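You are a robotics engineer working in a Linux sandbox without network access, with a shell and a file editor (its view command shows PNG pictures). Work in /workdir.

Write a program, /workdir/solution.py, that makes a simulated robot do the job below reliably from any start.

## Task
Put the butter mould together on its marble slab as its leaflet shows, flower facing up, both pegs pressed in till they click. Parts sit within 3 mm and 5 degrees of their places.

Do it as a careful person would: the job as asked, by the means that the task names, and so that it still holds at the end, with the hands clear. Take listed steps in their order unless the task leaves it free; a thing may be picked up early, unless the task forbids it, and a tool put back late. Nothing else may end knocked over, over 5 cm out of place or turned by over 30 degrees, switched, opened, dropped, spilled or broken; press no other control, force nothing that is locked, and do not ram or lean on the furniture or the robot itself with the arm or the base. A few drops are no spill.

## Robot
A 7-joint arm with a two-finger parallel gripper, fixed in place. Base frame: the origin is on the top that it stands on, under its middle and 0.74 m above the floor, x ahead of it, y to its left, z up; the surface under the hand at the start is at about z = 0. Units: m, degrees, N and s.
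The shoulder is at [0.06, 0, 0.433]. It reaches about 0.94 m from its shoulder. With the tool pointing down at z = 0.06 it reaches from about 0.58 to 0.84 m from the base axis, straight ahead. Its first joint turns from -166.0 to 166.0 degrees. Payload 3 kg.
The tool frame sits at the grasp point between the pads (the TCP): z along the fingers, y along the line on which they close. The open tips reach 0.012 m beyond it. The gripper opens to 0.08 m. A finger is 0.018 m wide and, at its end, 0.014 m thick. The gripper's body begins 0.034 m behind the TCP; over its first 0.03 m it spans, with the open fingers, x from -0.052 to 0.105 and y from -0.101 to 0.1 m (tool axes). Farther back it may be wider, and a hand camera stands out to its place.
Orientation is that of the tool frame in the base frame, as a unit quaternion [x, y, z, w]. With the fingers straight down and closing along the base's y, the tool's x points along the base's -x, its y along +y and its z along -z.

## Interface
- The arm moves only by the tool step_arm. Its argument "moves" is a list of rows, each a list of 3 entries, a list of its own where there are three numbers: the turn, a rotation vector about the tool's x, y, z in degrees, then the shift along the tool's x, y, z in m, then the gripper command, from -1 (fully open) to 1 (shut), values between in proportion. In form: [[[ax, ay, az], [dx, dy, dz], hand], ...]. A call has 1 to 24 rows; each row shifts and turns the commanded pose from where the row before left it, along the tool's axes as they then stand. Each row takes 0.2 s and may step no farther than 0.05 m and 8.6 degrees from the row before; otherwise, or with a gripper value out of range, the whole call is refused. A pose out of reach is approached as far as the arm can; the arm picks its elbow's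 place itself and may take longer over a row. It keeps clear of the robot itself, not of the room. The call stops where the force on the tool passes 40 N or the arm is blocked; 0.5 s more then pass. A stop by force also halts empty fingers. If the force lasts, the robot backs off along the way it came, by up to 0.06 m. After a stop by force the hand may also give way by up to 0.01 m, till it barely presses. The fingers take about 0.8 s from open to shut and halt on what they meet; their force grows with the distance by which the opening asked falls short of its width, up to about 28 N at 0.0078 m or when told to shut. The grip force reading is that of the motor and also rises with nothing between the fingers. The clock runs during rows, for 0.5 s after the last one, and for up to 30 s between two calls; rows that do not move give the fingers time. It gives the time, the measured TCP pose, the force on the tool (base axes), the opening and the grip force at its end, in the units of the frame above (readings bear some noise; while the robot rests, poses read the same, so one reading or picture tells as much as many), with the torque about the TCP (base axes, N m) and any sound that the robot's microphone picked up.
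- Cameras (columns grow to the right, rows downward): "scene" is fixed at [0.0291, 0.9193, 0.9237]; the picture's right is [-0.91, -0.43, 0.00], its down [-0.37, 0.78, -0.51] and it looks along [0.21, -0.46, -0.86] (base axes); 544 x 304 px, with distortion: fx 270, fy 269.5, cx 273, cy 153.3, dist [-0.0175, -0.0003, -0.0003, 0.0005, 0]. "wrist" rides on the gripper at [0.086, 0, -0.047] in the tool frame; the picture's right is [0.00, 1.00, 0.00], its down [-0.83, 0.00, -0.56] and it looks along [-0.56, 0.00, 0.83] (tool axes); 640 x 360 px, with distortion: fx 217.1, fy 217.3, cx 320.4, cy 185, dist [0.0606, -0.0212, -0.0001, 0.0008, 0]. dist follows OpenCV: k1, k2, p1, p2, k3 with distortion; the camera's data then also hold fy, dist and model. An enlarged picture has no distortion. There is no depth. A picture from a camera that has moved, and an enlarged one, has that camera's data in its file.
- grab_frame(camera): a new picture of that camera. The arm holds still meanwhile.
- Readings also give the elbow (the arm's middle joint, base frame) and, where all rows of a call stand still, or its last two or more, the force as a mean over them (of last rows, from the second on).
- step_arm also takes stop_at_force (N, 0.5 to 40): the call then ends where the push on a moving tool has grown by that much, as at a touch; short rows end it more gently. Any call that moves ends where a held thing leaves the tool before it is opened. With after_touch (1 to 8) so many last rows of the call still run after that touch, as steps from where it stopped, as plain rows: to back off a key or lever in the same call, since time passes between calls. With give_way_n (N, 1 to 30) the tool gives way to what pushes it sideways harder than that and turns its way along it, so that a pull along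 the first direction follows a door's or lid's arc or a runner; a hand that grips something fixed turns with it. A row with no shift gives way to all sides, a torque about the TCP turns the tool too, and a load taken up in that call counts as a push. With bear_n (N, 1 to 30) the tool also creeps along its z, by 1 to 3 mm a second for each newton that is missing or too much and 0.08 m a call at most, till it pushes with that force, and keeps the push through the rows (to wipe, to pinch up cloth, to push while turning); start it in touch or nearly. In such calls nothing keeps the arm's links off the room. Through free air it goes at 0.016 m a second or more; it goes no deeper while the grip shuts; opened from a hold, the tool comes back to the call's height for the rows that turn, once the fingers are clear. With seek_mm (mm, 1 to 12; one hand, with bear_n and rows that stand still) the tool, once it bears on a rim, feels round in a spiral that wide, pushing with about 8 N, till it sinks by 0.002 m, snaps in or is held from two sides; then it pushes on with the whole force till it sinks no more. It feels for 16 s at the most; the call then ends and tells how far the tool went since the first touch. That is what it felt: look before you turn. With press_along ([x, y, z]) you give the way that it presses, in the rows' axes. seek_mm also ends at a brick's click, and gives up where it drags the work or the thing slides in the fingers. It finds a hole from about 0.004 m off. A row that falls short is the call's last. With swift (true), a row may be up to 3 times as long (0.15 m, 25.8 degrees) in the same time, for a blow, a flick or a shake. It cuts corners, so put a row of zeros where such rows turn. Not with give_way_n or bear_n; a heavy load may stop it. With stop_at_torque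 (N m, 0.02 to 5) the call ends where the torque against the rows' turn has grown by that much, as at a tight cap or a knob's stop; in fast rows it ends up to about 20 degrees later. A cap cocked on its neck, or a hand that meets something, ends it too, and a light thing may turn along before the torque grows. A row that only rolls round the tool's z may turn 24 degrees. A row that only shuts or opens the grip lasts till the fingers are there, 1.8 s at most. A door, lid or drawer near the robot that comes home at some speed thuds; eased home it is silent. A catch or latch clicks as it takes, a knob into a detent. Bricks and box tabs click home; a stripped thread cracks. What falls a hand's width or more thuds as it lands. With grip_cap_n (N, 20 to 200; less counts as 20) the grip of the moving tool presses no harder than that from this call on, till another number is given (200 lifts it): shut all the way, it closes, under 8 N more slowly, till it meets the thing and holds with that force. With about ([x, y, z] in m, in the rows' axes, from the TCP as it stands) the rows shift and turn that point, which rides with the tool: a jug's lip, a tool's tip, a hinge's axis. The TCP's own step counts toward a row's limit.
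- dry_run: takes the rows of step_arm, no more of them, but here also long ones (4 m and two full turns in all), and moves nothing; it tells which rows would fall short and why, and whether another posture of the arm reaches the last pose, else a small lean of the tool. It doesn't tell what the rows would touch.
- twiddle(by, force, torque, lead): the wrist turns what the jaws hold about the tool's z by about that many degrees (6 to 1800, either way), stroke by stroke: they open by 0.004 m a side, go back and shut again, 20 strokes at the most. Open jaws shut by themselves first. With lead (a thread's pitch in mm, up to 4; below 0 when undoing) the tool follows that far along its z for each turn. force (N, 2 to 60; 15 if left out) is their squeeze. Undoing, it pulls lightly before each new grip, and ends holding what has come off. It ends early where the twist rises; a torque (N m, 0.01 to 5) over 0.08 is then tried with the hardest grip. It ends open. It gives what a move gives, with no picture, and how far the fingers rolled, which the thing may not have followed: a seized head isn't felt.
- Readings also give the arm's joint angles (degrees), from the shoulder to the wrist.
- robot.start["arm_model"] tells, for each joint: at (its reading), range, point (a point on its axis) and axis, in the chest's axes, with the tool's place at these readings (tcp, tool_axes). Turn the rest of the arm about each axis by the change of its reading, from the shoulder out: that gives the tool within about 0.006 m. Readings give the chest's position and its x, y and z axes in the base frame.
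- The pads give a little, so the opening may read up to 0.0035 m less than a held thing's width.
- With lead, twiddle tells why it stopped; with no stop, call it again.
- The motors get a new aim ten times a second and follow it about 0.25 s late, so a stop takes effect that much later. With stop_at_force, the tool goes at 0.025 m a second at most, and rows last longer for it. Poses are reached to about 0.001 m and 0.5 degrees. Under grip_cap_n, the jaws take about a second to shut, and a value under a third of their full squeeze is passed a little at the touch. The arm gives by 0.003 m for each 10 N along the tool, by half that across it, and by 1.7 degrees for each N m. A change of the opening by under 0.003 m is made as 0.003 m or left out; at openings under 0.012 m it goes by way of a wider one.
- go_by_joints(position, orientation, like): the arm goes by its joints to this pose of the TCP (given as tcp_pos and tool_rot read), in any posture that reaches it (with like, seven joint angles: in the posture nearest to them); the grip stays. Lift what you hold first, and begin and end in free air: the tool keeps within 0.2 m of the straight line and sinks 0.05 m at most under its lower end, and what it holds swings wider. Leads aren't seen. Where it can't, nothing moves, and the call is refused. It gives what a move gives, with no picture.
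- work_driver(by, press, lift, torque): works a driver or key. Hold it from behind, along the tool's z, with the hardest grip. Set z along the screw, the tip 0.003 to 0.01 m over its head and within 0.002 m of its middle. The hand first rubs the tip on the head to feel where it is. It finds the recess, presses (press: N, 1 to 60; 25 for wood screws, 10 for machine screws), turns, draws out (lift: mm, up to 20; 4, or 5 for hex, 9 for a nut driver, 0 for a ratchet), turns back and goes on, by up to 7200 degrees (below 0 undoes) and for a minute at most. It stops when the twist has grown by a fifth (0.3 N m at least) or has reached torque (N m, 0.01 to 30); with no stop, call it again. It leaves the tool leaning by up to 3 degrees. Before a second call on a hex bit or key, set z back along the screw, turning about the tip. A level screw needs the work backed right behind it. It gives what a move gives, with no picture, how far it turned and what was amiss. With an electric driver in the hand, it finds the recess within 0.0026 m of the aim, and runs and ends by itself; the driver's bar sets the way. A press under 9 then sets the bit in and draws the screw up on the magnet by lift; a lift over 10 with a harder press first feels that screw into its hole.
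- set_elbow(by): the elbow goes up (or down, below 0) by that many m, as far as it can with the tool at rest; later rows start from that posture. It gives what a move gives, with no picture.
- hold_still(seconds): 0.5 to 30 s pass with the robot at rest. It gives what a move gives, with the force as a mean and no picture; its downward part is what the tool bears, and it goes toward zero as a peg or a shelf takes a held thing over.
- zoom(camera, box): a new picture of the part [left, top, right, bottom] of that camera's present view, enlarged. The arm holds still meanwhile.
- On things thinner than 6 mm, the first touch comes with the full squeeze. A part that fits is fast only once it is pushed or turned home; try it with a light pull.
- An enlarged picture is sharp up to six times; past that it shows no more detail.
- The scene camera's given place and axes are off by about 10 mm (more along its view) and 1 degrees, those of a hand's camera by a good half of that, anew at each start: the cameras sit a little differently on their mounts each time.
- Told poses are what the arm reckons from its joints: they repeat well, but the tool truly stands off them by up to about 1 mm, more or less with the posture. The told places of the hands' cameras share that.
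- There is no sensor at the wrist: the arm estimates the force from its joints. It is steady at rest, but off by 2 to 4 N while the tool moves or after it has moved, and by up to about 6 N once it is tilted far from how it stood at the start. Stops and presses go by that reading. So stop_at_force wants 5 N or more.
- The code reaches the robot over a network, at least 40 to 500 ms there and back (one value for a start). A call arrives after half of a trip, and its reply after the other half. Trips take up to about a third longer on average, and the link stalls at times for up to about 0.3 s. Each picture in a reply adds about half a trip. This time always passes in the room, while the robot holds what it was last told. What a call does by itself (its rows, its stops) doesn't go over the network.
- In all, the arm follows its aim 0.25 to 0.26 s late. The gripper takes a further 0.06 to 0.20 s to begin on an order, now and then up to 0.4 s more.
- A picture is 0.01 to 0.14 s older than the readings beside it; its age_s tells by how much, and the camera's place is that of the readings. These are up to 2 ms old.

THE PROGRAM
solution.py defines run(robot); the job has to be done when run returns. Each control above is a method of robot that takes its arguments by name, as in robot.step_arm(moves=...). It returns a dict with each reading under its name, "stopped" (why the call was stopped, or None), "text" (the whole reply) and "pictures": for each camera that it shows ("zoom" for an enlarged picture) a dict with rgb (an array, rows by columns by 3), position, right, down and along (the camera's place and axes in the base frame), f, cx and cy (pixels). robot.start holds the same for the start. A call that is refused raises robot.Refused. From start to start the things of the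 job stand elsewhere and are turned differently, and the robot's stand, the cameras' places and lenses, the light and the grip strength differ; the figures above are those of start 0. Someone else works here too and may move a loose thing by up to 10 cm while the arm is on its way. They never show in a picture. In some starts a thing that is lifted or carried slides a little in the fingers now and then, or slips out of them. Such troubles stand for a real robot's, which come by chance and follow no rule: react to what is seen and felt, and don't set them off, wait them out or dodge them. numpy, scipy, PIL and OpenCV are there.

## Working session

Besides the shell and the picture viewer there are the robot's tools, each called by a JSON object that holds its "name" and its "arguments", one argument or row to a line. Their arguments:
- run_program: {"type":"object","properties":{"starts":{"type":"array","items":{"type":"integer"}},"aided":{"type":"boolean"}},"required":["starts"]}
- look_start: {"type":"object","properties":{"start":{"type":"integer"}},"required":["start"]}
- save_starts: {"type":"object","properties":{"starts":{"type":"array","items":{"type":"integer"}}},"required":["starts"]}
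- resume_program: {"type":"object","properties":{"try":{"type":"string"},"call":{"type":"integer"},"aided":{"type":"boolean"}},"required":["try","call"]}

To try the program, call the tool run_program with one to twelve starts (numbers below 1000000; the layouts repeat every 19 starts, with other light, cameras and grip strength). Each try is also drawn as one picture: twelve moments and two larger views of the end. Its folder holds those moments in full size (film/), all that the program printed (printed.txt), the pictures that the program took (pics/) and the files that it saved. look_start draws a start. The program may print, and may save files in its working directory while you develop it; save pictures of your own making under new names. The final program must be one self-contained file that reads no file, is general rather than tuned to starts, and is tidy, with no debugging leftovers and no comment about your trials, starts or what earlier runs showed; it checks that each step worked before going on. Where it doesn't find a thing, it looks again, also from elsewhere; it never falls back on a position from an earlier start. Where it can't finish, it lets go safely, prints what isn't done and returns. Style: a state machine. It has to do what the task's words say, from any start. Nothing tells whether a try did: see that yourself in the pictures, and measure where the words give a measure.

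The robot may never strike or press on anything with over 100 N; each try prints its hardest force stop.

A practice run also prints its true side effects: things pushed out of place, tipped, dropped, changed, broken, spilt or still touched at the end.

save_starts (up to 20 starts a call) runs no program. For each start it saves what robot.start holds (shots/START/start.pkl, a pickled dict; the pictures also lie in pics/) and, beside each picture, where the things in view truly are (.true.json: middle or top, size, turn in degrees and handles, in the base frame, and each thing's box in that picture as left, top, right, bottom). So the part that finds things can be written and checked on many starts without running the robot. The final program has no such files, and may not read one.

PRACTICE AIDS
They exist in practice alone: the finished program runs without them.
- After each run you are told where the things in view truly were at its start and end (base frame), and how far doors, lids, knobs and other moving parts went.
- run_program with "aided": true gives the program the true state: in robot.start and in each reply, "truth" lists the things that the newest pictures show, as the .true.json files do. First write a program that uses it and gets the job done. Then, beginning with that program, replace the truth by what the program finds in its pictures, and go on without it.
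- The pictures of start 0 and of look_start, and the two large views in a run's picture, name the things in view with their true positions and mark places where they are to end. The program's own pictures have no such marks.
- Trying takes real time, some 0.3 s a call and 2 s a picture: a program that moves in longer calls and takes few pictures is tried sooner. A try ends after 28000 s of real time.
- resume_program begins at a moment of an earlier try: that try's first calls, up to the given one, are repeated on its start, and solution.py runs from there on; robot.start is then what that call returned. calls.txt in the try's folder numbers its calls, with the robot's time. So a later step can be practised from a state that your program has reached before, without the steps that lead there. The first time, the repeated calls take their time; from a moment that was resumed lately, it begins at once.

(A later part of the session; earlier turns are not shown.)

View /tmp/m_scene0.png

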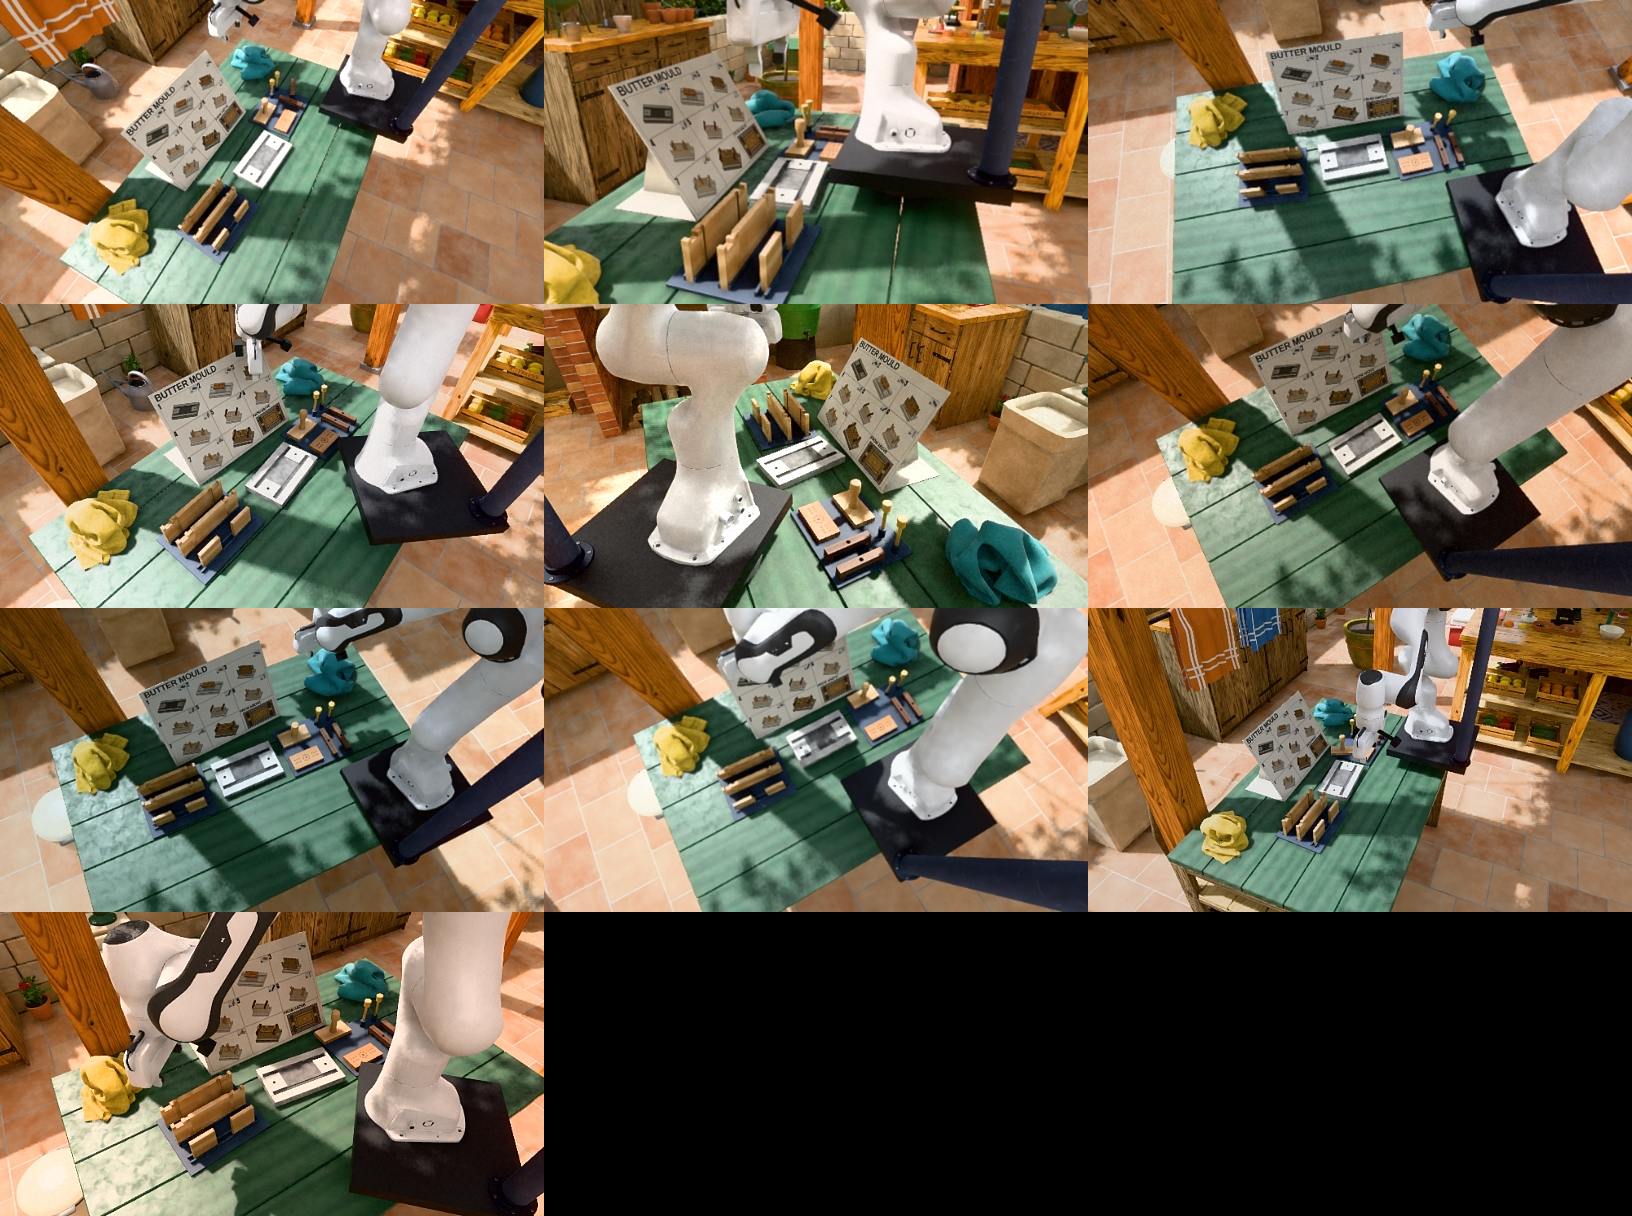

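View /tmp/m_wrist0.png

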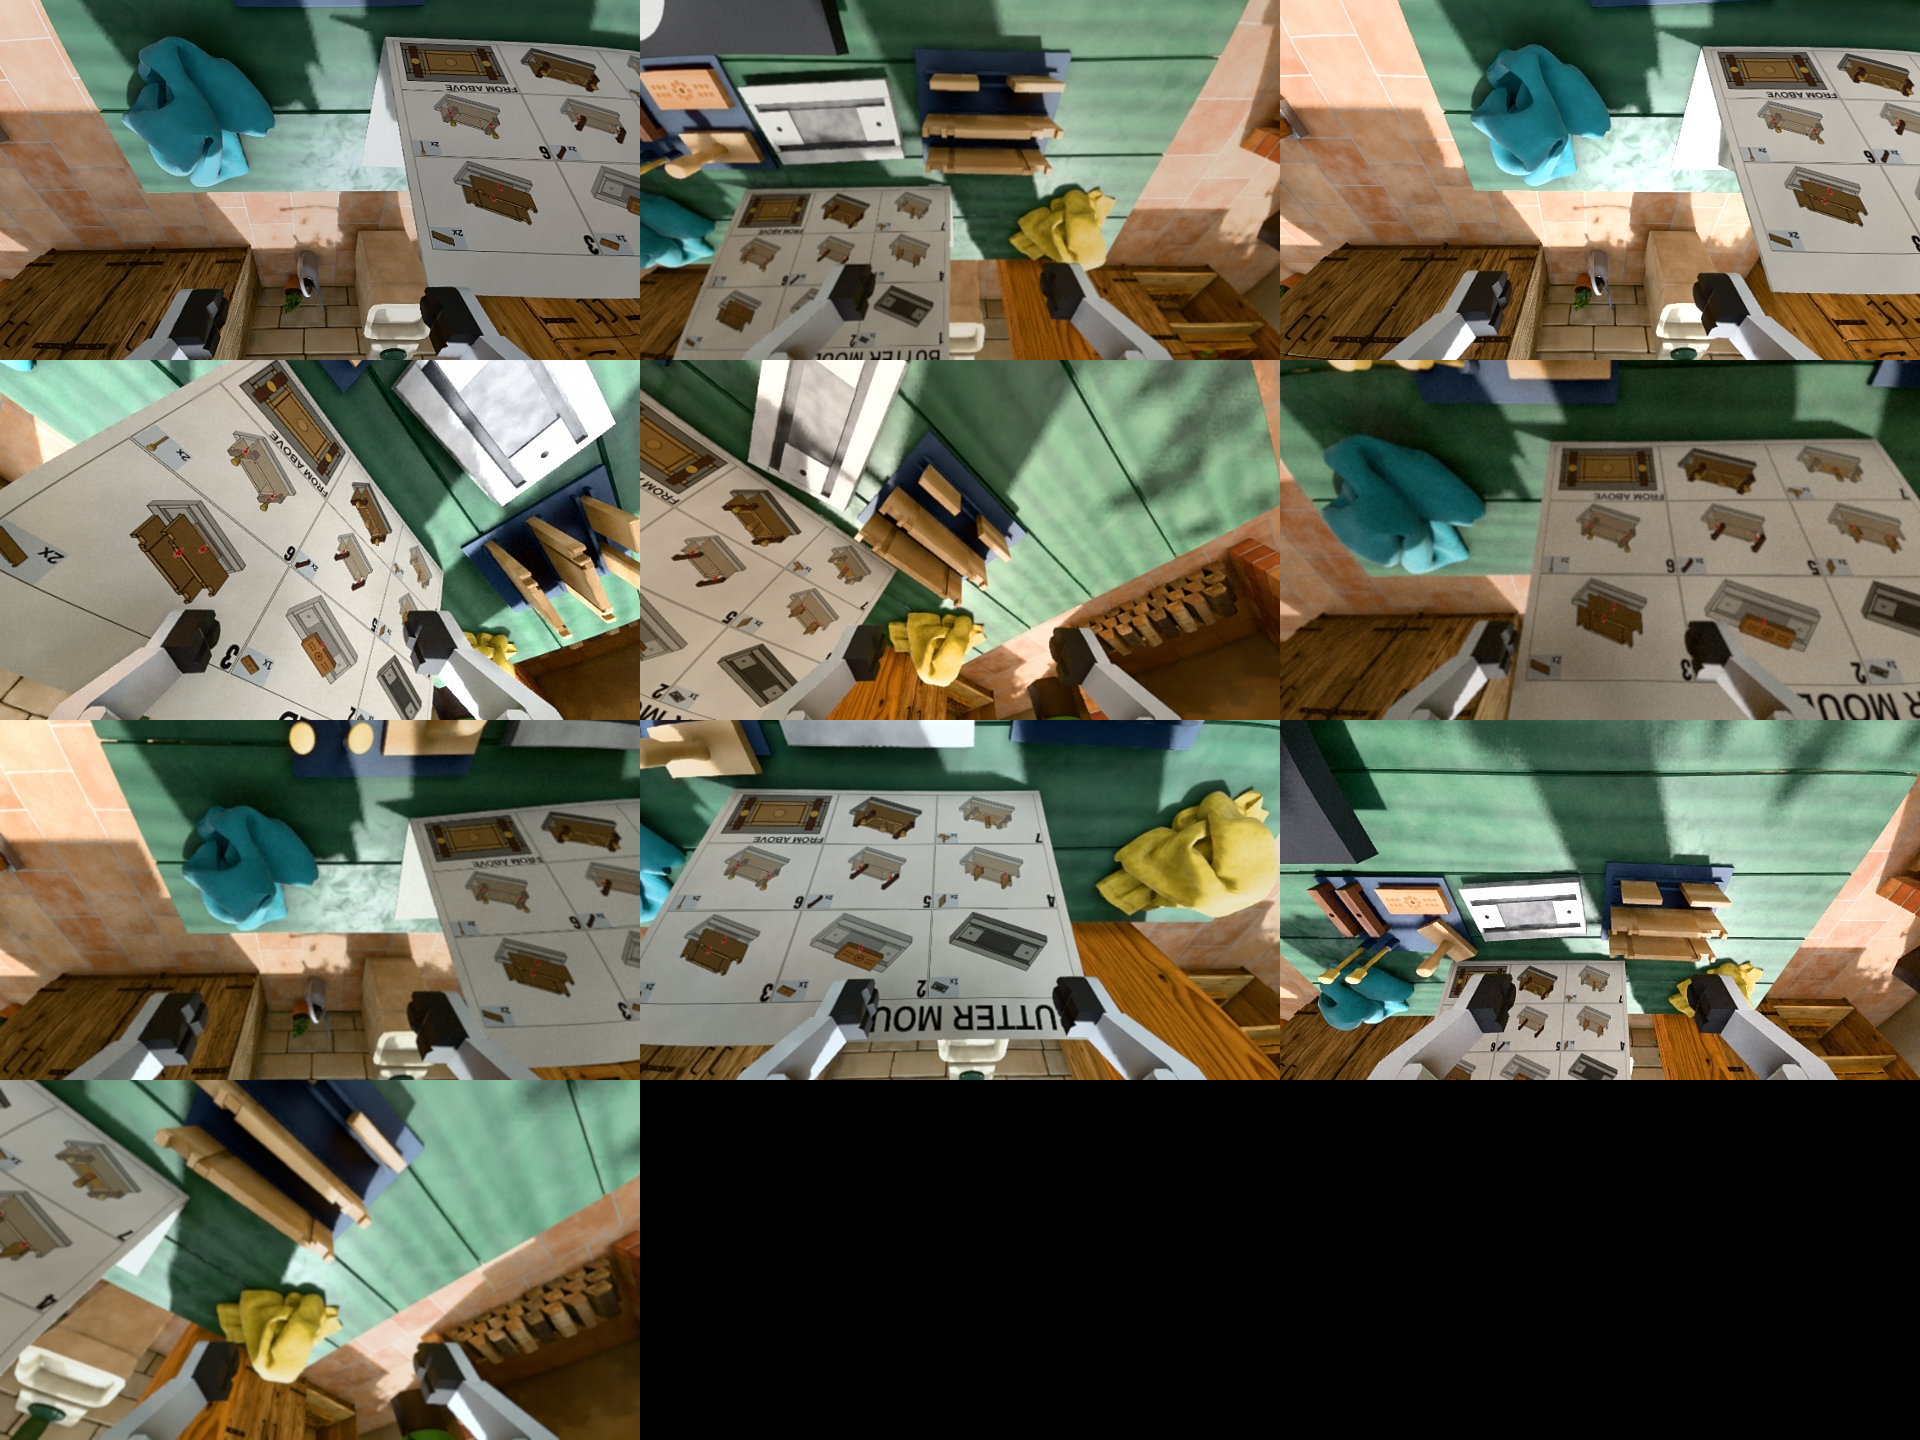

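View /tmp/m_scene1.png

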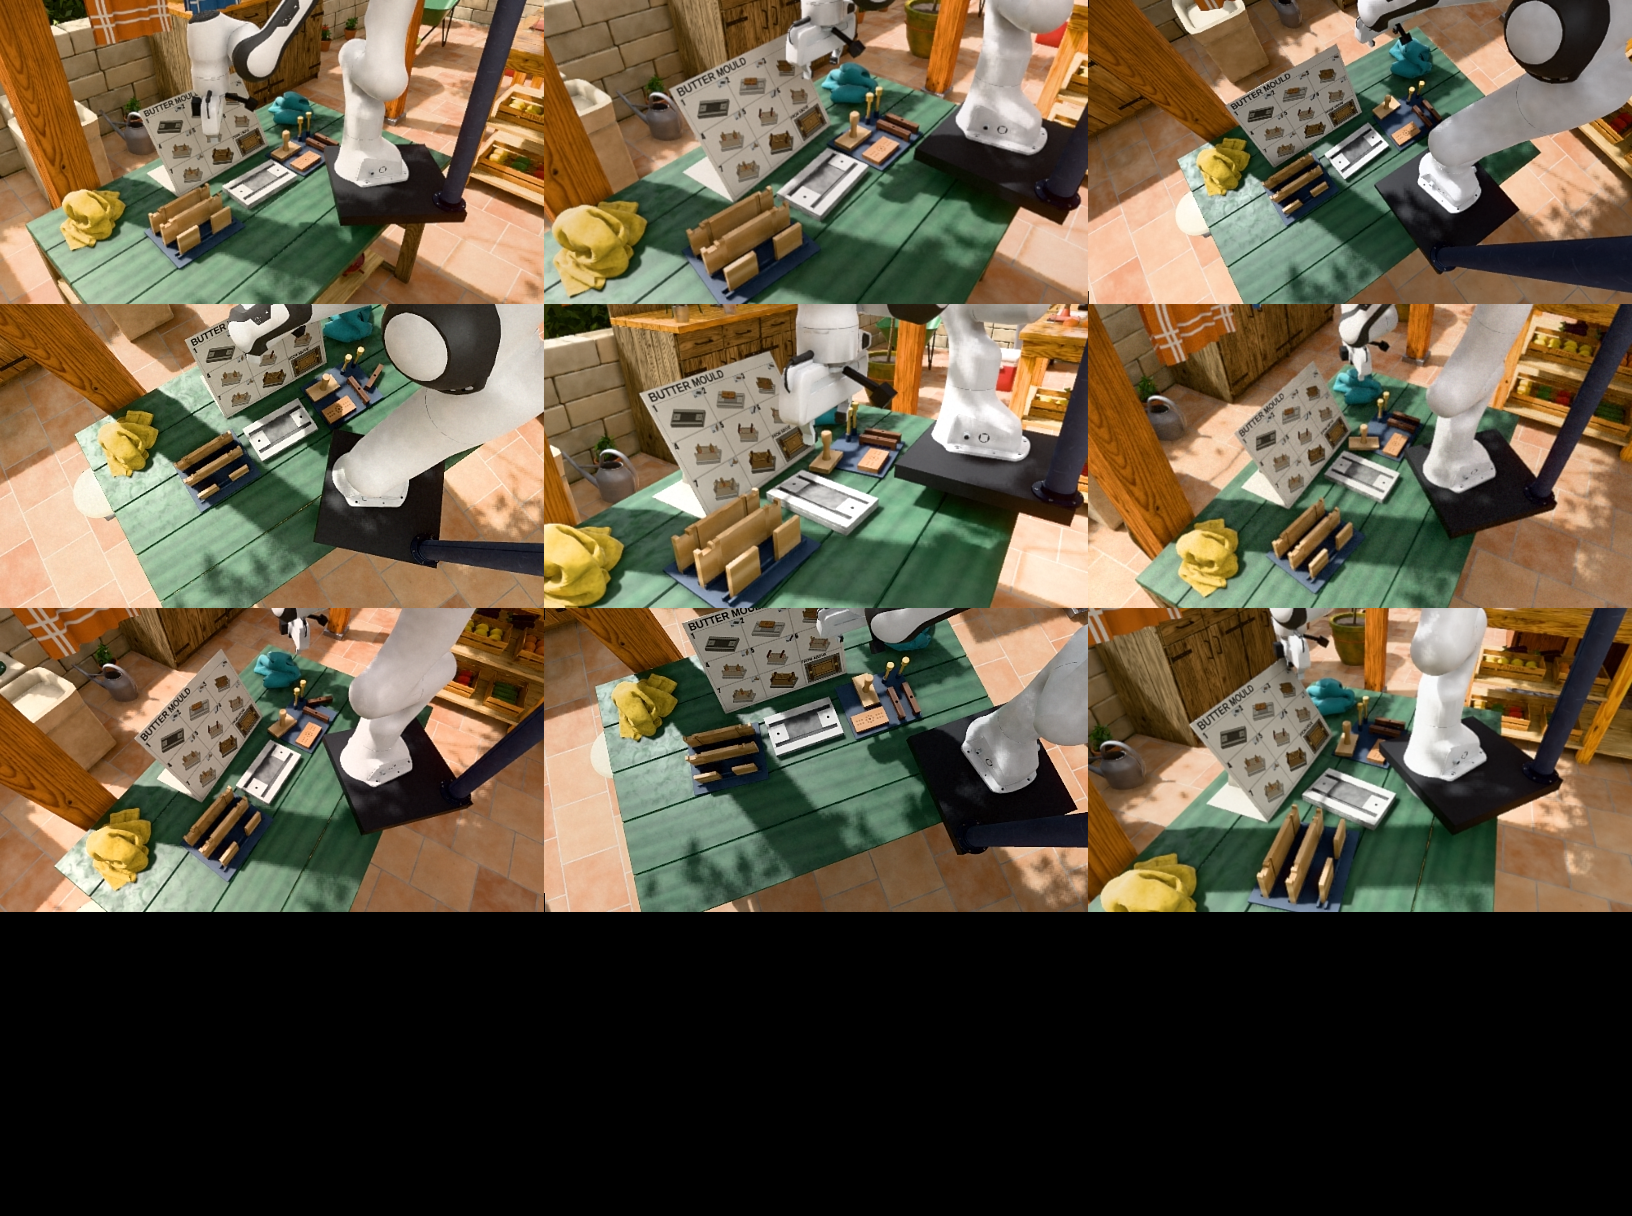

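{"name": "look_start", "arguments": {
  "start": 4
}}

```text
t: 0.0
tcp_pos: [0.4354, 0.1236, 0.2885]
tool_rot: [0.0, 1.0, 0.0, 0.0]
force: [0.0, 0.0, 0.0]
torque: [0.0, 0.0, 0.0]
gripper_width: 0.08
grip_force: 0.0
joint angles: [15.6, -11.8, 2.8, 156.1, 1.0, 35.7, 17.5]
elbow: [0.0739, 0.0078, 0.759]
chest position: [0.0001, 0.0002, 0.433]
chest axes: [[1.0, 0.0, 0.0], [0.0, 1.0, 0.0], [0.0, 0.0, 1.0]]
pictures: runs/002_start4/pics/000_scene.png, runs/002_start4/pics/000_wrist.png
```

View /workdir/runs/002_start4/pics/000_scene.png

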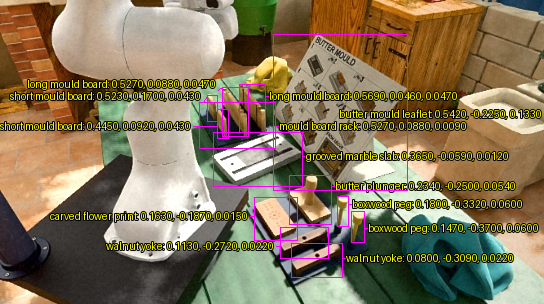

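```bash
cd /workdir; cat > solution.py <<'E'
import numpy as np
from PIL import Image
def run(robot):
    def z(name, cam, box):
        r = robot.zoom(camera=cam, box=box)
        p = r['pictures']['zoom']
        print(name, {k:v for k,v in p.items() if k!='rgb'}, p['rgb'].shape)
        print(r['text'])
        Image.fromarray(p['rgb']).save(name+'.png')
    z('la','wrist',[0,60,230,190])
    z('lb','wrist',[200,60,430,190])
    z('lc','wrist',[0,180,230,310])
    z('ld','wrist',[200,180,430,310])
    r = robot.step_arm(moves=[[[0,0,0],[0.04,0,0],-1]]*4+[[[0,0,0],[0,0,0],-1]])
    print(r['text'], r['pictures'].keys())
    print({k:v for k,v in r.items() if k not in('pictures','text')})
    r = robot.grab_frame(camera='wrist')
    print(r['text'], r['pictures'].keys())
E
```

```text
(no output)
```

{"name": "run_program", "arguments": {
  "starts": [7],
  "aided": true
}}

```text
start 7: the program ran to its end; ended at 6 s after 6 calls; force stops 0; side effects: none; picture: runs/003_start7/film.png
truly, at the start (base frame, m): grooved marble slab middle [0.329, 0.185, 0.012], turned 90.0 degrees; long mould board middle [0.3, 0.461, 0.047], turned -93.0 degrees; short mould board middle [0.243, 0.519, 0.043], turned -93.0 degrees; walnut yoke middle [0.28, -0.12, 0.022], turned -90.0 degrees; long mould board middle [0.36, 0.458, 0.047], turned 87.0 degrees; short mould board middle [0.237, 0.409, 0.043], turned -93.0 degrees; walnut yoke middle [0.28, -0.17, 0.022], turned -90.0 degrees; carved flower print middle [0.26, -0.023, 0.015], turned -90.0 degrees; butter plunger middle [0.399, -0.033, 0.054], turned 92.0 degrees; boxwood peg middle [0.37, -0.12, 0.06], turned 180.0 degrees; boxwood peg middle [0.37, -0.17, 0.06], turned 180.0 degrees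; butter mould leaflet middle [0.54, 0.18, 0.133], turned -90.0 degrees; mould board rack middle [0.3, 0.461, 0.009], turned -93.0 degrees
truly, at the end (base frame, m): grooved marble slab middle [0.329, 0.185, 0.012], turned 90.0 degrees; long mould board middle [0.3, 0.461, 0.047], turned -93.0 degrees; short mould board middle [0.243, 0.519, 0.043], turned -93.0 degrees; walnut yoke middle [0.28, -0.12, 0.022], turned -90.0 degrees; long mould board middle [0.36, 0.458, 0.047], turned 87.0 degrees; short mould board middle [0.237, 0.409, 0.043], turned -93.0 degrees; walnut yoke middle [0.28, -0.17, 0.022], turned -90.0 degrees; carved flower print middle [0.26, -0.023, 0.015], turned -90.0 degrees; butter plunger middle [0.399, -0.033, 0.054], turned 92.0 degrees; boxwood peg middle [0.37, -0.12, 0.06], turned 180.0 degrees; boxwood peg middle [0.37, -0.17, 0.06], turned 180.0 degrees; butter mould leaflet middle [0.54, 0.18, 0.133], turned -90.0 degrees; mould board rack middle [0.3, 0.461, 0.009], turned -93.0 degrees
ion: [-0.0001, 0.0, 0.4329]
chest axes: [[1.0, 0.0, 0.0], [0.0, 1.0, 0.0], [0.0, 0.0, 1.0]] dict_keys([])
{'stopped': None, 't': 4.9, 'tcp_pos': [0.3255, 0.2776, 0.3037], 'tool_rot': [0.001, 1.0, 0.0, 0.0], 'force': [-0.8, 0.0, 0.4], 'torque': [-0.08, 0.1, -0.02], 'gripper_width': 0.08, 'grip_force': 0.1, 'joint angles': [38.9, -16.1, 7.9, 157.4, 3.5, 38.6, 43.8], 'elbow': [0.0458, 0.0028, 0.759], "joints allow a turn about the tool's z of": [80.0, -300.0], 'chest position': [-0.0001, 0.0, 0.4329], 'chest axes': [[1.0, 0.0, 0.0], [0.0, 1.0, 0.0], [0.0, 0.0, 1.0]], 'truth': [{'name': 'grooved marble slab', 'centre': [0.329, 0.185, 0.012], 'size': [0.22, 0.13, 0.024], 'yaw': 90.0, 'tilt': 0, 'foot_top_z': [0.0, 0.024]}, {'name': 'long mould board',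 'centre': [0.3, 0.461, 0.047], 'size': [0.2, 0.012, 0.078], 'yaw': -93.0, 'tilt': 0, 'foot_top_z': [0.008, 0.086]}, {'name': 'short mould board', 'centre': [0.243, 0.519, 0.043], 'size': [0.063, 0.01, 0.07], 'yaw': -93.0, 'tilt': 0, 'foot_top_z': [0.008, 0.078]}, {'name': 'walnut yoke', 'centre': [0.28, -0.12, 0.022], 'size': [0.018, 0.108, 0.028], 'yaw': -90.0, 'tilt': 0, 'foot_top_z': [0.008, 0.036]}, {'name': 'long mould board', 'centre': [0.36, 0.458, 0.047], 'size': [0.2, 0.012, 0.078], 'yaw': 87.0, 'tilt': 0, 'foot_top_z': [0.008, 0.086]}, {'name': 'short mould board', 'centre': [0.237, 0.409, 0.043], 'size': [0.063, 0.01, 0.07], 'yaw': -93.0, 'tilt': 0, 'foot_top_z': [0.008, 0.078]}, {'name': 'walnut yoke', 'centre': [0.28, -0.17, 0.022], 'size': [0.018, 0.108, 0.028], 'yaw': -90.0, 'tilt': 0, 'foot_top_z': [0.008, 0.036]}, {'name': 'carved flower print', 'centre': [0.26, -0.023, 0.015], 'size': [0.108, 0.054, 0.014], 'yaw': -90.0, 'tilt': 0, 'foot_top_z': [0.008, 0.022]}, {'name': 'butter plunger', 'centre': [0.399, -0.033, 0.054], 'size': [0.108, 0.054, 0.092], 'yaw': 92.0, 'tilt': 0, 'foot_top_z': [0.008, 0.1]}, {'name': 'boxwood peg', 'centre': [0.37, -0.12, 0.06], 'size': [0.021, 0.021, 0.105], 'yaw': 180.0, 'tilt': 0, 'foot_top_z': [0.008, 0.113]}, {'name': 'boxwood peg', 'centre': [0.37, -0.17, 0.06], 'size': [0.021, 0.021, 0.105], 'yaw': 180.0, 'tilt': 0, 'foot_top_z': [0.008, 0.113]}, {'name': 'butter mould leaflet', 'centre': [0.54, 0.18, 0.133], 'size': [0.42, 0.193, 0.265], 'yaw': -90.0, 'tilt': 0, 'foot_top_z': [0.0, 0.265]}, {'name': 'mould board rack', 'centre': [0.3, 0.461, 0.009], 'size': [0.23, 0.19, 0.018], 'yaw': -93.0, 'tilt': 0, 'foot_top_z': [0.0, 0.018]}]}
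taken dict_keys(['wrist'])
```

```bash
cd /workdir; ls -R runs/003_start7; head -c 3000 runs/003_start7/printed.txt; cat runs/003_start7/calls.txt
```

```text
runs/003_start7:
calls.txt
film
film.png
la.png
lb.png
lc.png
ld.png
pics
printed.txt
solution.py

runs/003_start7/film:
00_0s.png
01_0s.png
02_0s.png
03_5s.png
04_5s.png
05_5s.png
06_5s.png
07_5s.png
08_5s.png
09_6s.png
10_6s.png
11_6s.png

runs/003_start7/pics:
000_scene.json
000_scene.png
000_wrist.json
000_wrist.png
001_zoom.json
001_zoom.png
002_zoom.json
002_zoom.png
003_zoom.json
003_zoom.png
004_zoom.json
004_zoom.png
006_wrist.json
006_wrist.png
la {'position': array([0.4002, 0.277 , 0.3513]), 'right': array([ 0.0017,  1.    , -0.0014]), 'down': array([ 8.278e-01, -6.000e-04,  5.610e-01]), 'along': array([ 0.561 , -0.0022, -0.8278]), 'f': 611.1, 'cx': 886.8, 'cy': 344.3, 'age_s': 0.095} (358, 640, 3)
2.81 times; it has an f, cx and cy of its own
lb {'position': array([0.4003, 0.277 , 0.3514]), 'right': array([ 0.002,  1.   , -0.001]), 'down': array([ 0.8277, -0.0011,  0.5612]), 'along': array([ 0.5612, -0.002 , -0.8277]), 'f': 609.1, 'cx': 334.9, 'cy': 344.4, 'age_s': 0.106} (358, 640, 3)
2.81 times; it has an f, cx and cy of its own
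lc {'position': array([0.4003, 0.277 , 0.3514]), 'right': array([ 0.002,  1.   , -0.001]), 'down': array([ 0.8277, -0.0011,  0.5612]), 'along': array([ 0.5612, -0.002 , -0.8277]), 'f': 610.7, 'cx': 886.5, 'cy': 13.9, 'age_s': 0.093} (358, 640, 3)
2.81 times; it has an f, cx and cy of its own
ld {'position': array([0.4003, 0.277 , 0.3514]), 'right': array([ 0.002,  1.   , -0.001]), 'down': array([ 0.8277, -0.0011,  0.5612]), 'along': array([ 0.5612, -0.002 , -0.8277]), 'f': 609.1, 'cx': 334.9, 'cy': 13.8, 'age_s': 0.104} (358, 640, 3)
2.81 times; it has an f, cx and cy of its own
t: 4.9
tcp_pos: [0.3255, 0.2776, 0.3037]
tool_rot: [0.001, 1.0, 0.0, 0.0]
force: [-0.8, 0.0, 0.4]
torque: [-0.08, 0.1, -0.02]
gripper_width: 0.08
grip_force: 0.1
joint angles: [38.9, -16.1, 7.9, 157.4, 3.5, 38.6, 43.8]
elbow: [0.0458, 0.0028, 0.759]
joints allow a turn about the tool's z of: [80.0, -300.0]
chest position: [-0.0001, 0.0, 0.4329]
chest axes: [[1.0, 0.0, 0.0], [0.0, 1.0, 0.0], [0.0, 0.0, 1.0]] dict_keys([])
{'stopped': None, 't': 4.9, 'tcp_pos': [0.3255, 0.2776, 0.3037], 'tool_rot': [0.001, 1.0, 0.0, 0.0], 'force': [-0.8, 0.0, 0.4], 'torque': [-0.08, 0.1, -0.02], 'gripper_width': 0.08, 'grip_force': 0.1, 'joint angles': [38.9, -16.1, 7.9, 157.4, 3.5, 38.6, 43.8], 'elbow': [0.0458, 0.0028, 0.759], "joints allow a turn about the tool's z of": [80.0, -300.0], 'chest position': [-0.0001, 0.0, 0.4329], 'chest axes': [[1.0, 0.0, 0.0], [0.0, 1.0, 0.0], [0.0, 0.0, 1.0]], 'truth': [{'name': 'grooved marble slab', 'centre': [0.329, 0.185, 0.012], 'size': [0.22, 0.13, 0.024], 'yaw': 90.0, 'tilt': 0, 'foot_top_z': [0.0, 0.024]}, {'name': 'long mould board', 'centre': [0.3, 0.461, 0.047], 'size': [0.2, 0.012, 0.078], 'yaw': -93.0, 'tilt': 0, 'foot_top_z': [0.008, 0.086]}, {'name': 'short mould board',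 'centre': [0.243, 0.519, 0.043], 'size': [0.063, 0.01, 0.07], 'yaw': -93.0, 'tilt': 0, 'foot_top_z': [0.008, 0.078]}, {'name': 'walnut yoke', 'centre': [0.28, -0.12, 0.022], 'size': [0.018, 0.108, 0.028], 'yaw': -90.0, 'tilt': 0, 'foot_top_z': [0.008, 0.036]}, {'name': 'long mould board', 'centre': [0.36, 0.458, 0.047], 'size': [0.2, 0.012, 0.078], 'yaw': 87.0, 'tilt': 0, 'foot_top_z': [0.008, 0.086]}, {'name': 'short mould board', 'centre': [0.237, 0.409, 0.043], 'size': [0.063, 0.01, 0.07], 'yaw': -93.0, 'tilt': 0, 'foot_top_z': [0.008, 0.078]}, {'name': 'walnut yoke', 'centre': [0.21 0.2 s zoom
2 1.0 s zoom
3 1.8 s zoom
4 2.6 s zoom
5 4.9 s step_arm
6 5.3 s grab_frame
```

```bash
cd /workdir; cat > mont.py <<'E'
import sys
from PIL import Image
def mont(files,out,cols=2,rot=0,scale=1):
    ims=[Image.open(f).convert('RGB').rotate(rot) for f in files]
    w=max(i.size[0] for i in ims);h=max(i.size[1] for i in ims)
    rows=(len(ims)+cols-1)//cols
    M=Image.new('RGB',(w*cols,h*rows))
    for i,im in enumerate(ims): M.paste(im,((i%cols)*w,(i//cols)*h))
    if scale!=1: M=M.resize((int(M.size[0]*scale),int(M.size[1]*scale)),Image.LANCZOS)
    M.save(out)
if __name__=='__main__':
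    mont(sys.argv[5:],sys.argv[1],int(sys.argv[2]),int(sys.argv[3]),float(sys.argv[4]))
E
cd runs/003_start7; python3 ../../mont.py /tmp/a.png 2 180 1.3 ld.png lc.png lb.png la.png
```

```text
(no output)
```

View /tmp/a.png

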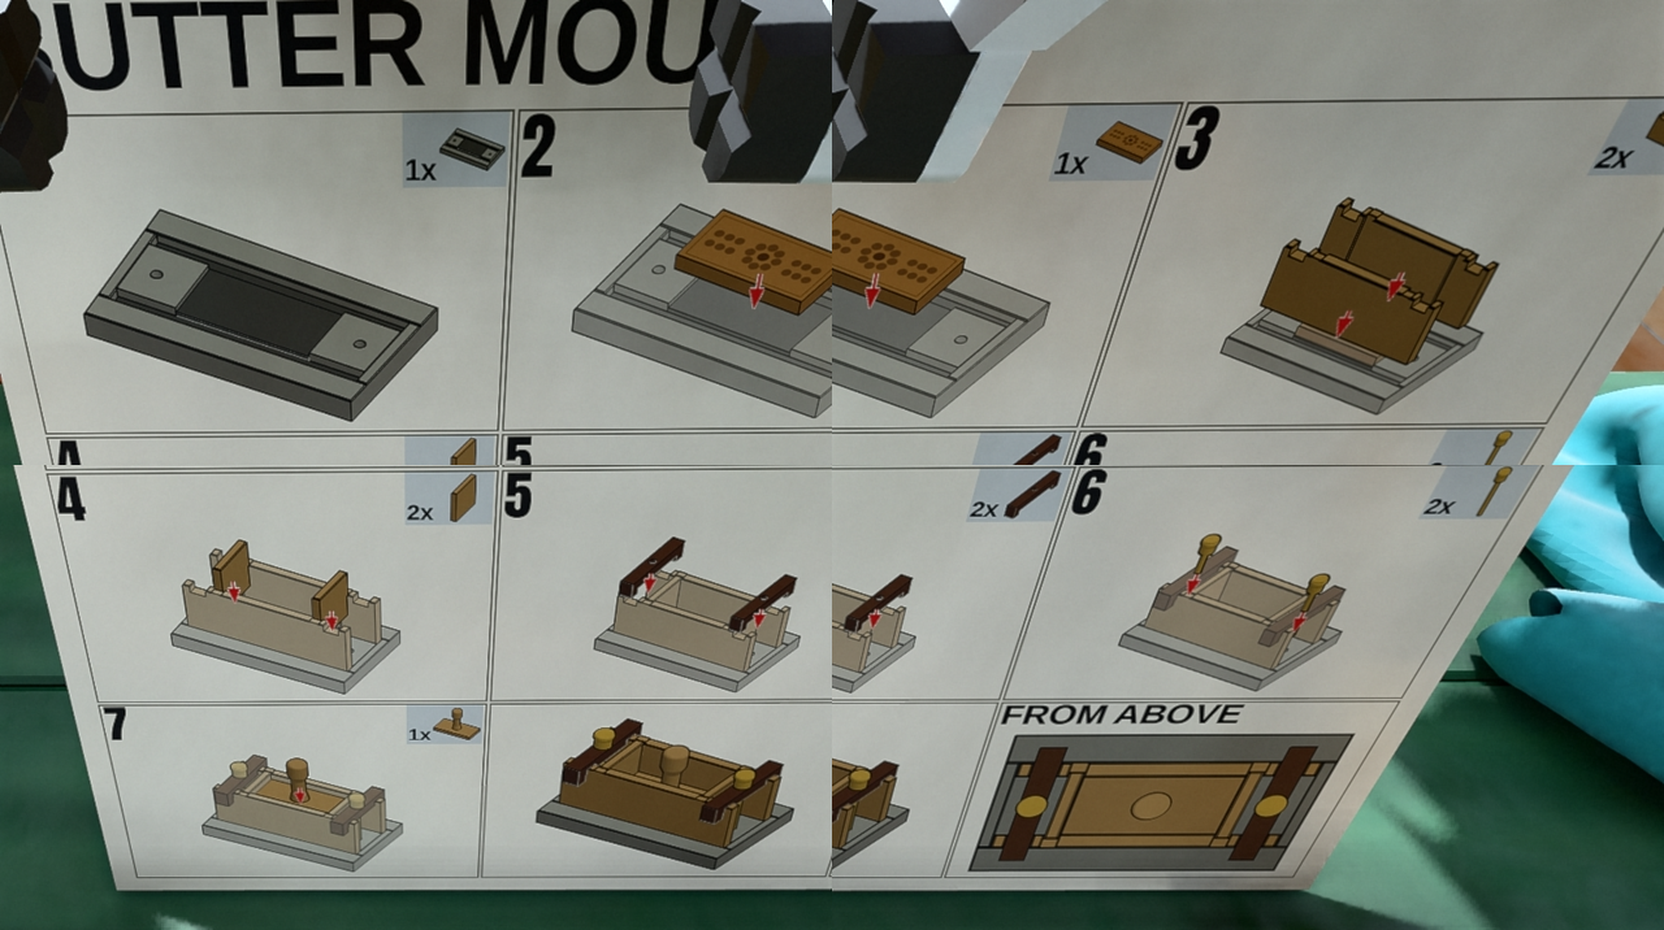

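```bash
cd /workdir; python3 -c "
import pickle,numpy as np
from scipy.spatial.transform import Rotation as R
np.set_printoptions(precision=4,suppress=True,linewidth=200)
for s in range(19):
    st=pickle.load(open(f'shots/{s}/start.pkl','rb'))
    p=st['pictures']['wrist'];Rt=R.from_quat(st['tool_rot']).as_matrix()
    print(s,Rt.T@(p['position']-st['tcp_pos']),Rt.T@p['right'],Rt.T@p['along'],p['f'],p['fy'],p['cx'],p['cy'],p['dist'],p['rgb'].shape, st['chest position'])
for s in range(19):
    st=pickle.load(open(f'shots/{s}/start.pkl','rb'))
    p=st['pictures']['scene']
    print(s,p['position'],p['along'],p['f'],p['fy'],p['cx'],p['cy'],p['dist'],p['rgb'].shape,st['joint angles'])
"
```

```text
0 [ 0.0855 -0.001  -0.0475] [ 0.0008  1.     -0.0008] [-0.5623  0.0012  0.827 ] 217.1 217.3 320.4 185.0 [ 0.0606 -0.0212 -0.0001  0.0008  0.    ] (360, 640, 3) [0.0001, -0.0002, 0.433]
1 [ 0.0852 -0.0012 -0.048 ] [-0.001   1.     -0.0009] [-0.5626  0.0002  0.8267] 217.1 217.3 320.4 185.0 [ 0.0606 -0.0212 -0.0001  0.0008  0.    ] (360, 640, 3) [-0.0001, -0.0001, 0.433]
2 [ 0.0854 -0.0007 -0.0477] [0.0013 1.     0.001 ] [-0.5623 -0.0001  0.827 ] 217.1 217.3 320.4 185.0 [ 0.0606 -0.0212 -0.0001  0.0008  0.    ] (360, 640, 3) [0.0001, -0.0001, 0.4331]
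3 [ 0.087   0.0005 -0.0476] [-0.001   1.      0.0001] [-0.564  -0.0006  0.8258] 217.1 217.3 320.4 185.0 [ 0.0606 -0.0212 -0.0001  0.0008  0.    ] (360, 640, 3) [0.0002, -0.0002, 0.433]
4 [ 0.0865 -0.0007 -0.0478] [ 0.001   1.     -0.0004] [-0.5616  0.0009  0.8274] 217.1 217.3 320.4 185.0 [ 0.0606 -0.0212 -0.0001  0.0008  0.    ] (360, 640, 3) [0.0001, 0.0002, 0.433]
5 [ 0.0872  0.     -0.0476] [-0.0006  1.      0.0008] [-0.5621 -0.001   0.8271] 217.1 217.3 320.4 185.0 [ 0.0606 -0.0212 -0.0001  0.0008  0.    ] (360, 640, 3) [0.0, 0.0001, 0.4328]
6 [ 0.0863  0.0008 -0.0481] [-0.0001  1.      0.    ] [-0.5623 -0.0001  0.827 ] 217.1 217.3 320.4 185.0 [ 0.0606 -0.0212 -0.0001  0.0008  0.    ] (360, 640, 3) [-0.0001, 0.0001, 0.4329]
7 [ 0.0851 -0.0012 -0.0479] [-0.0024  1.      0.001 ] [-0.5612 -0.0022  0.8277] 217.1 217.3 320.4 185.0 [ 0.0606 -0.0212 -0.0001  0.0008  0.    ] (360, 640, 3) [-0.0, 0.0, 0.4329]
8 [ 0.0853 -0.0006 -0.0478] [-0.0001  1.      0.0005] [-0.5617 -0.0004  0.8273] 217.1 217.3 320.4 185.0 [ 0.0606 -0.0212 -0.0001  0.0008  0.    ] (360, 640, 3) [-0.0001, -0.0001, 0.433]
9 [ 0.0849  0.0004 -0.0476] [-0.0008  1.      0.0007] [-0.5617 -0.001   0.8273] 217.1 217.3 320.4 185.0 [ 0.0606 -0.0212 -0.0001  0.0008  0.    ] (360, 640, 3) [-0.0001, 0.0002, 0.4329]
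10 [ 0.0862 -0.001  -0.048 ] [-0.0008  1.     -0.001 ] [-0.5618  0.0004  0.8272] 217.1 217.3 320.4 185.0 [ 0.0606 -0.0212 -0.0001  0.0008  0.    ] (360, 640, 3) [0.0002, -0.0001, 0.4329]
11 [ 0.0854 -0.001  -0.0479] [0.0009 1.     0.0003] [-0.5628  0.0004  0.8266] 217.1 217.3 320.4 185.0 [ 0.0606 -0.0212 -0.0001  0.0008  0.    ] (360, 640, 3) [-0.0, 0.0001, 0.433]
12 [ 0.0857 -0.0009 -0.0478] [-0.0003  1.      0.0006] [-0.5623 -0.0007  0.827 ] 217.1 217.3 320.4 185.0 [ 0.0606 -0.0212 -0.0001  0.0008  0.    ] (360, 640, 3) [-0.0001, -0.0, 0.433]
13 [ 0.0851 -0.0006 -0.0476] [-0.0006  1.      0.0005] [-0.5617 -0.0008  0.8274] 217.1 217.3 320.4 185.0 [ 0.0606 -0.0212 -0.0001  0.0008  0.    ] (360, 640, 3) [-0.0002, 0.0, 0.4331]
14 [ 0.0864  0.0005 -0.048 ] [0.0006 1.     0.0003] [-0.5604  0.0001  0.8282] 217.1 217.3 320.4 185.0 [ 0.0606 -0.0212 -0.0001  0.0008  0.    ] (360, 640, 3) [0.0, 0.0001, 0.433]
15 [ 0.0864  0.0006 -0.0479] [0.0004 1.     0.0006] [-0.5606 -0.0002  0.8281] 217.1 217.3 320.4 185.0 [ 0.0606 -0.0212 -0.0001  0.0008  0.    ] (360, 640, 3) [-0.0001, -0.0001, 0.4331]
16 [ 0.0871  0.0001 -0.0475] [0.0003 1.     0.0002] [-0.5625 -0.0001  0.8268] 217.1 217.3 320.4 185.0 [ 0.0606 -0.0212 -0.0001  0.0008  0.    ] (360, 640, 3) [-0.0001, -0.0, 0.4329]
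17 [ 0.0857  0.0011 -0.0476] [ 0.0003  1.     -0.0005] [-0.5633  0.0007  0.8262] 217.1 217.3 320.4 185.0 [ 0.0606 -0.0212 -0.0001  0.0008  0.    ] (360, 640, 3) [0.0, 0.0001, 0.4329]
18 [ 0.0845  0.0004 -0.0478] [-0.0001  1.     -0.0007] [-0.5626  0.0006  0.8267] 217.1 217.3 320.4 185.0 [ 0.0606 -0.0212 -0.0001  0.0008  0.    ] (360, 640, 3) [-0.0, -0.0, 0.4329]
0 [0.0291 0.9193 0.9237] [ 0.2148 -0.457  -0.8631] 270.0 269.5 273.0 153.3 [-0.0175 -0.0003 -0.0003  0.0005  0.    ] (304, 544, 3) [24.9, 2.0, 0.1, 134.7, 0.0, 43.3, 25.1]
1 [-0.0129  0.9215  0.4411] [ 0.2286 -0.8951 -0.3827] 402.9 402.2 273.0 153.3 [-0.0175 -0.0003 -0.0003  0.0005  0.    ] (304, 544, 3) [63.6, -20.0, 2.0, 156.2, 1.0, 43.9, 64.7]
2 [-0.0654  0.5205  1.0247] [ 0.3521 -0.0705 -0.9333] 311.5 310.9 273.0 153.3 [-0.0175 -0.0003 -0.0003  0.0005  0.    ] (304, 544, 3) [45.5, -5.0, -29.5, 141.9, -3.7, 42.5, 18.8]
3 [0.4293 0.5568 0.7911] [-0.0621 -0.6563 -0.7519] 320.0 319.4 273.0 153.3 [-0.0175 -0.0003 -0.0003  0.0005  0.    ] (304, 544, 3) [-39.9, -1.5, -0.9, 149.0, 0.0, 32.4, -40.8]
4 [-0.346  -0.3666  0.6187] [ 0.7414  0.2865 -0.6069] 344.5 343.8 273.0 153.3 [-0.0175 -0.0003 -0.0003  0.0005  0.    ] (304, 544, 3) [15.6, -11.8, 2.8, 156.1, 1.0, 35.7, 17.5]
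5 [-0.0214  0.3948  0.9668] [ 0.2711 -0.1687 -0.9477] 292.3 291.7 273.0 153.3 [-0.0175 -0.0003 -0.0003  0.0005  0.    ] (304, 544, 3) [2.0, -4.5, 0.9, 151.2, 0.1, 33.3, 2.8]
6 [-0.2221  0.6376  1.2952] [ 0.3719 -0.169  -0.9128] 402.9 402.2 273.0 153.3 [-0.0175 -0.0003 -0.0003  0.0005  0.    ] (304, 544, 3) [17.7, -9.9, 1.6, 150.3, 0.4, 39.7, 18.9]
7 [-0.0101  0.3844  0.9851] [ 0.2615 -0.1429 -0.9546] 294.4 293.8 273.0 153.3 [-0.0175 -0.0003 -0.0003  0.0005  0.    ] (304, 544, 3) [32.9, 3.9, 0.3, 134.5, 0.0, 41.7, 33.2]
8 [-0.2801  1.5464  1.1604] [ 0.3071 -0.7091 -0.6347] 402.9 402.2 273.0 153.3 [-0.0175 -0.0003 -0.0003  0.0005  0.    ] (304, 544, 3) [84.3, 5.5, 0.2, 129.3, 0.0, 45.1, 84.5]
9 [0.2316 0.5507 0.7944] [ 0.1495 -0.6508 -0.7444] 357.1 356.4 273.0 153.3 [-0.0175 -0.0003 -0.0003  0.0005  0.    ] (304, 544, 3) [12.4, 8.4, 0.4, 137.1, -0.1, 34.5, 12.9]
10 [0.3421 1.0021 0.856 ] [-0.0123 -0.819  -0.5736] 402.9 402.2 273.0 153.3 [-0.0175 -0.0003 -0.0003  0.0005  0.    ] (304, 544, 3) [14.3, -11.9, 2.2, 148.5, 0.7, 43.4, 15.9]
11 [-0.1655  0.9543  0.6738] [ 0.5087 -0.6086 -0.609 ] 383.1 382.3 273.0 153.3 [-0.0175 -0.0003 -0.0003  0.0005  0.    ] (304, 544, 3) [41.3, -4.5, 2.6, 149.3, 0.3, 35.2, 43.6]
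12 [0.0015 0.3871 0.9782] [ 0.2853 -0.1898 -0.9394] 264.1 263.6 273.0 153.3 [-0.0175 -0.0003 -0.0003  0.0005  0.    ] (304, 544, 3) [-4.9, -14.5, -0.8, 149.8, -0.3, 44.7, -5.4]
13 [0.2654 0.2223 0.995 ] [ 0.0554 -0.2575 -0.9647] 305.1 304.5 273.0 153.3 [-0.0175 -0.0003 -0.0003  0.0005  0.    ] (304, 544, 3) [-37.7, -2.9, -1.5, 149.0, -0.1, 33.9, -39.1]
14 [-0.1164  0.9653  0.5236] [ 0.4767 -0.749  -0.4602] 402.9 402.2 273.0 153.3 [-0.0175 -0.0003 -0.0003  0.0005  0.    ] (304, 544, 3) [74.7, 1.5, 0.3, 143.5, -0.1, 34.9, 75.0]
15 [0.5743 0.7303 1.0361] [-0.2075 -0.6602 -0.7218] 402.9 402.2 273.0 153.3 [-0.0175 -0.0003 -0.0003  0.0005  0.    ] (304, 544, 3) [-62.0, -11.4, -0.4, 155.5, -0.2, 36.0, -62.3]
16 [0.453  0.4075 0.8847] [-0.1187 -0.5168 -0.8478] 284.1 283.6 273.0 153.3 [-0.0175 -0.0003 -0.0003  0.0005  0.    ] (304, 544, 3) [-75.2, 1.1, -0.3, 147.6, 0.1, 31.4, -75.6]
17 [-0.0418  0.55    0.9811] [ 0.254  -0.098  -0.9622] 324.9 324.3 273.0 153.3 [-0.0175 -0.0003 -0.0003  0.0005  0.    ] (304, 544, 3) [39.1, -4.6, 3.2, 146.4, 0.4, 38.1, 41.9]
18 [0.555  0.5798 0.686 ] [-0.3471 -0.697  -0.6275] 346.9 346.2 273.0 153.3 [-0.0175 -0.0003 -0.0003  0.0005  0.    ] (304, 544, 3) [-56.7, 1.9, -1.5, 146.6, 0.1, 31.3, -58.3]
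```

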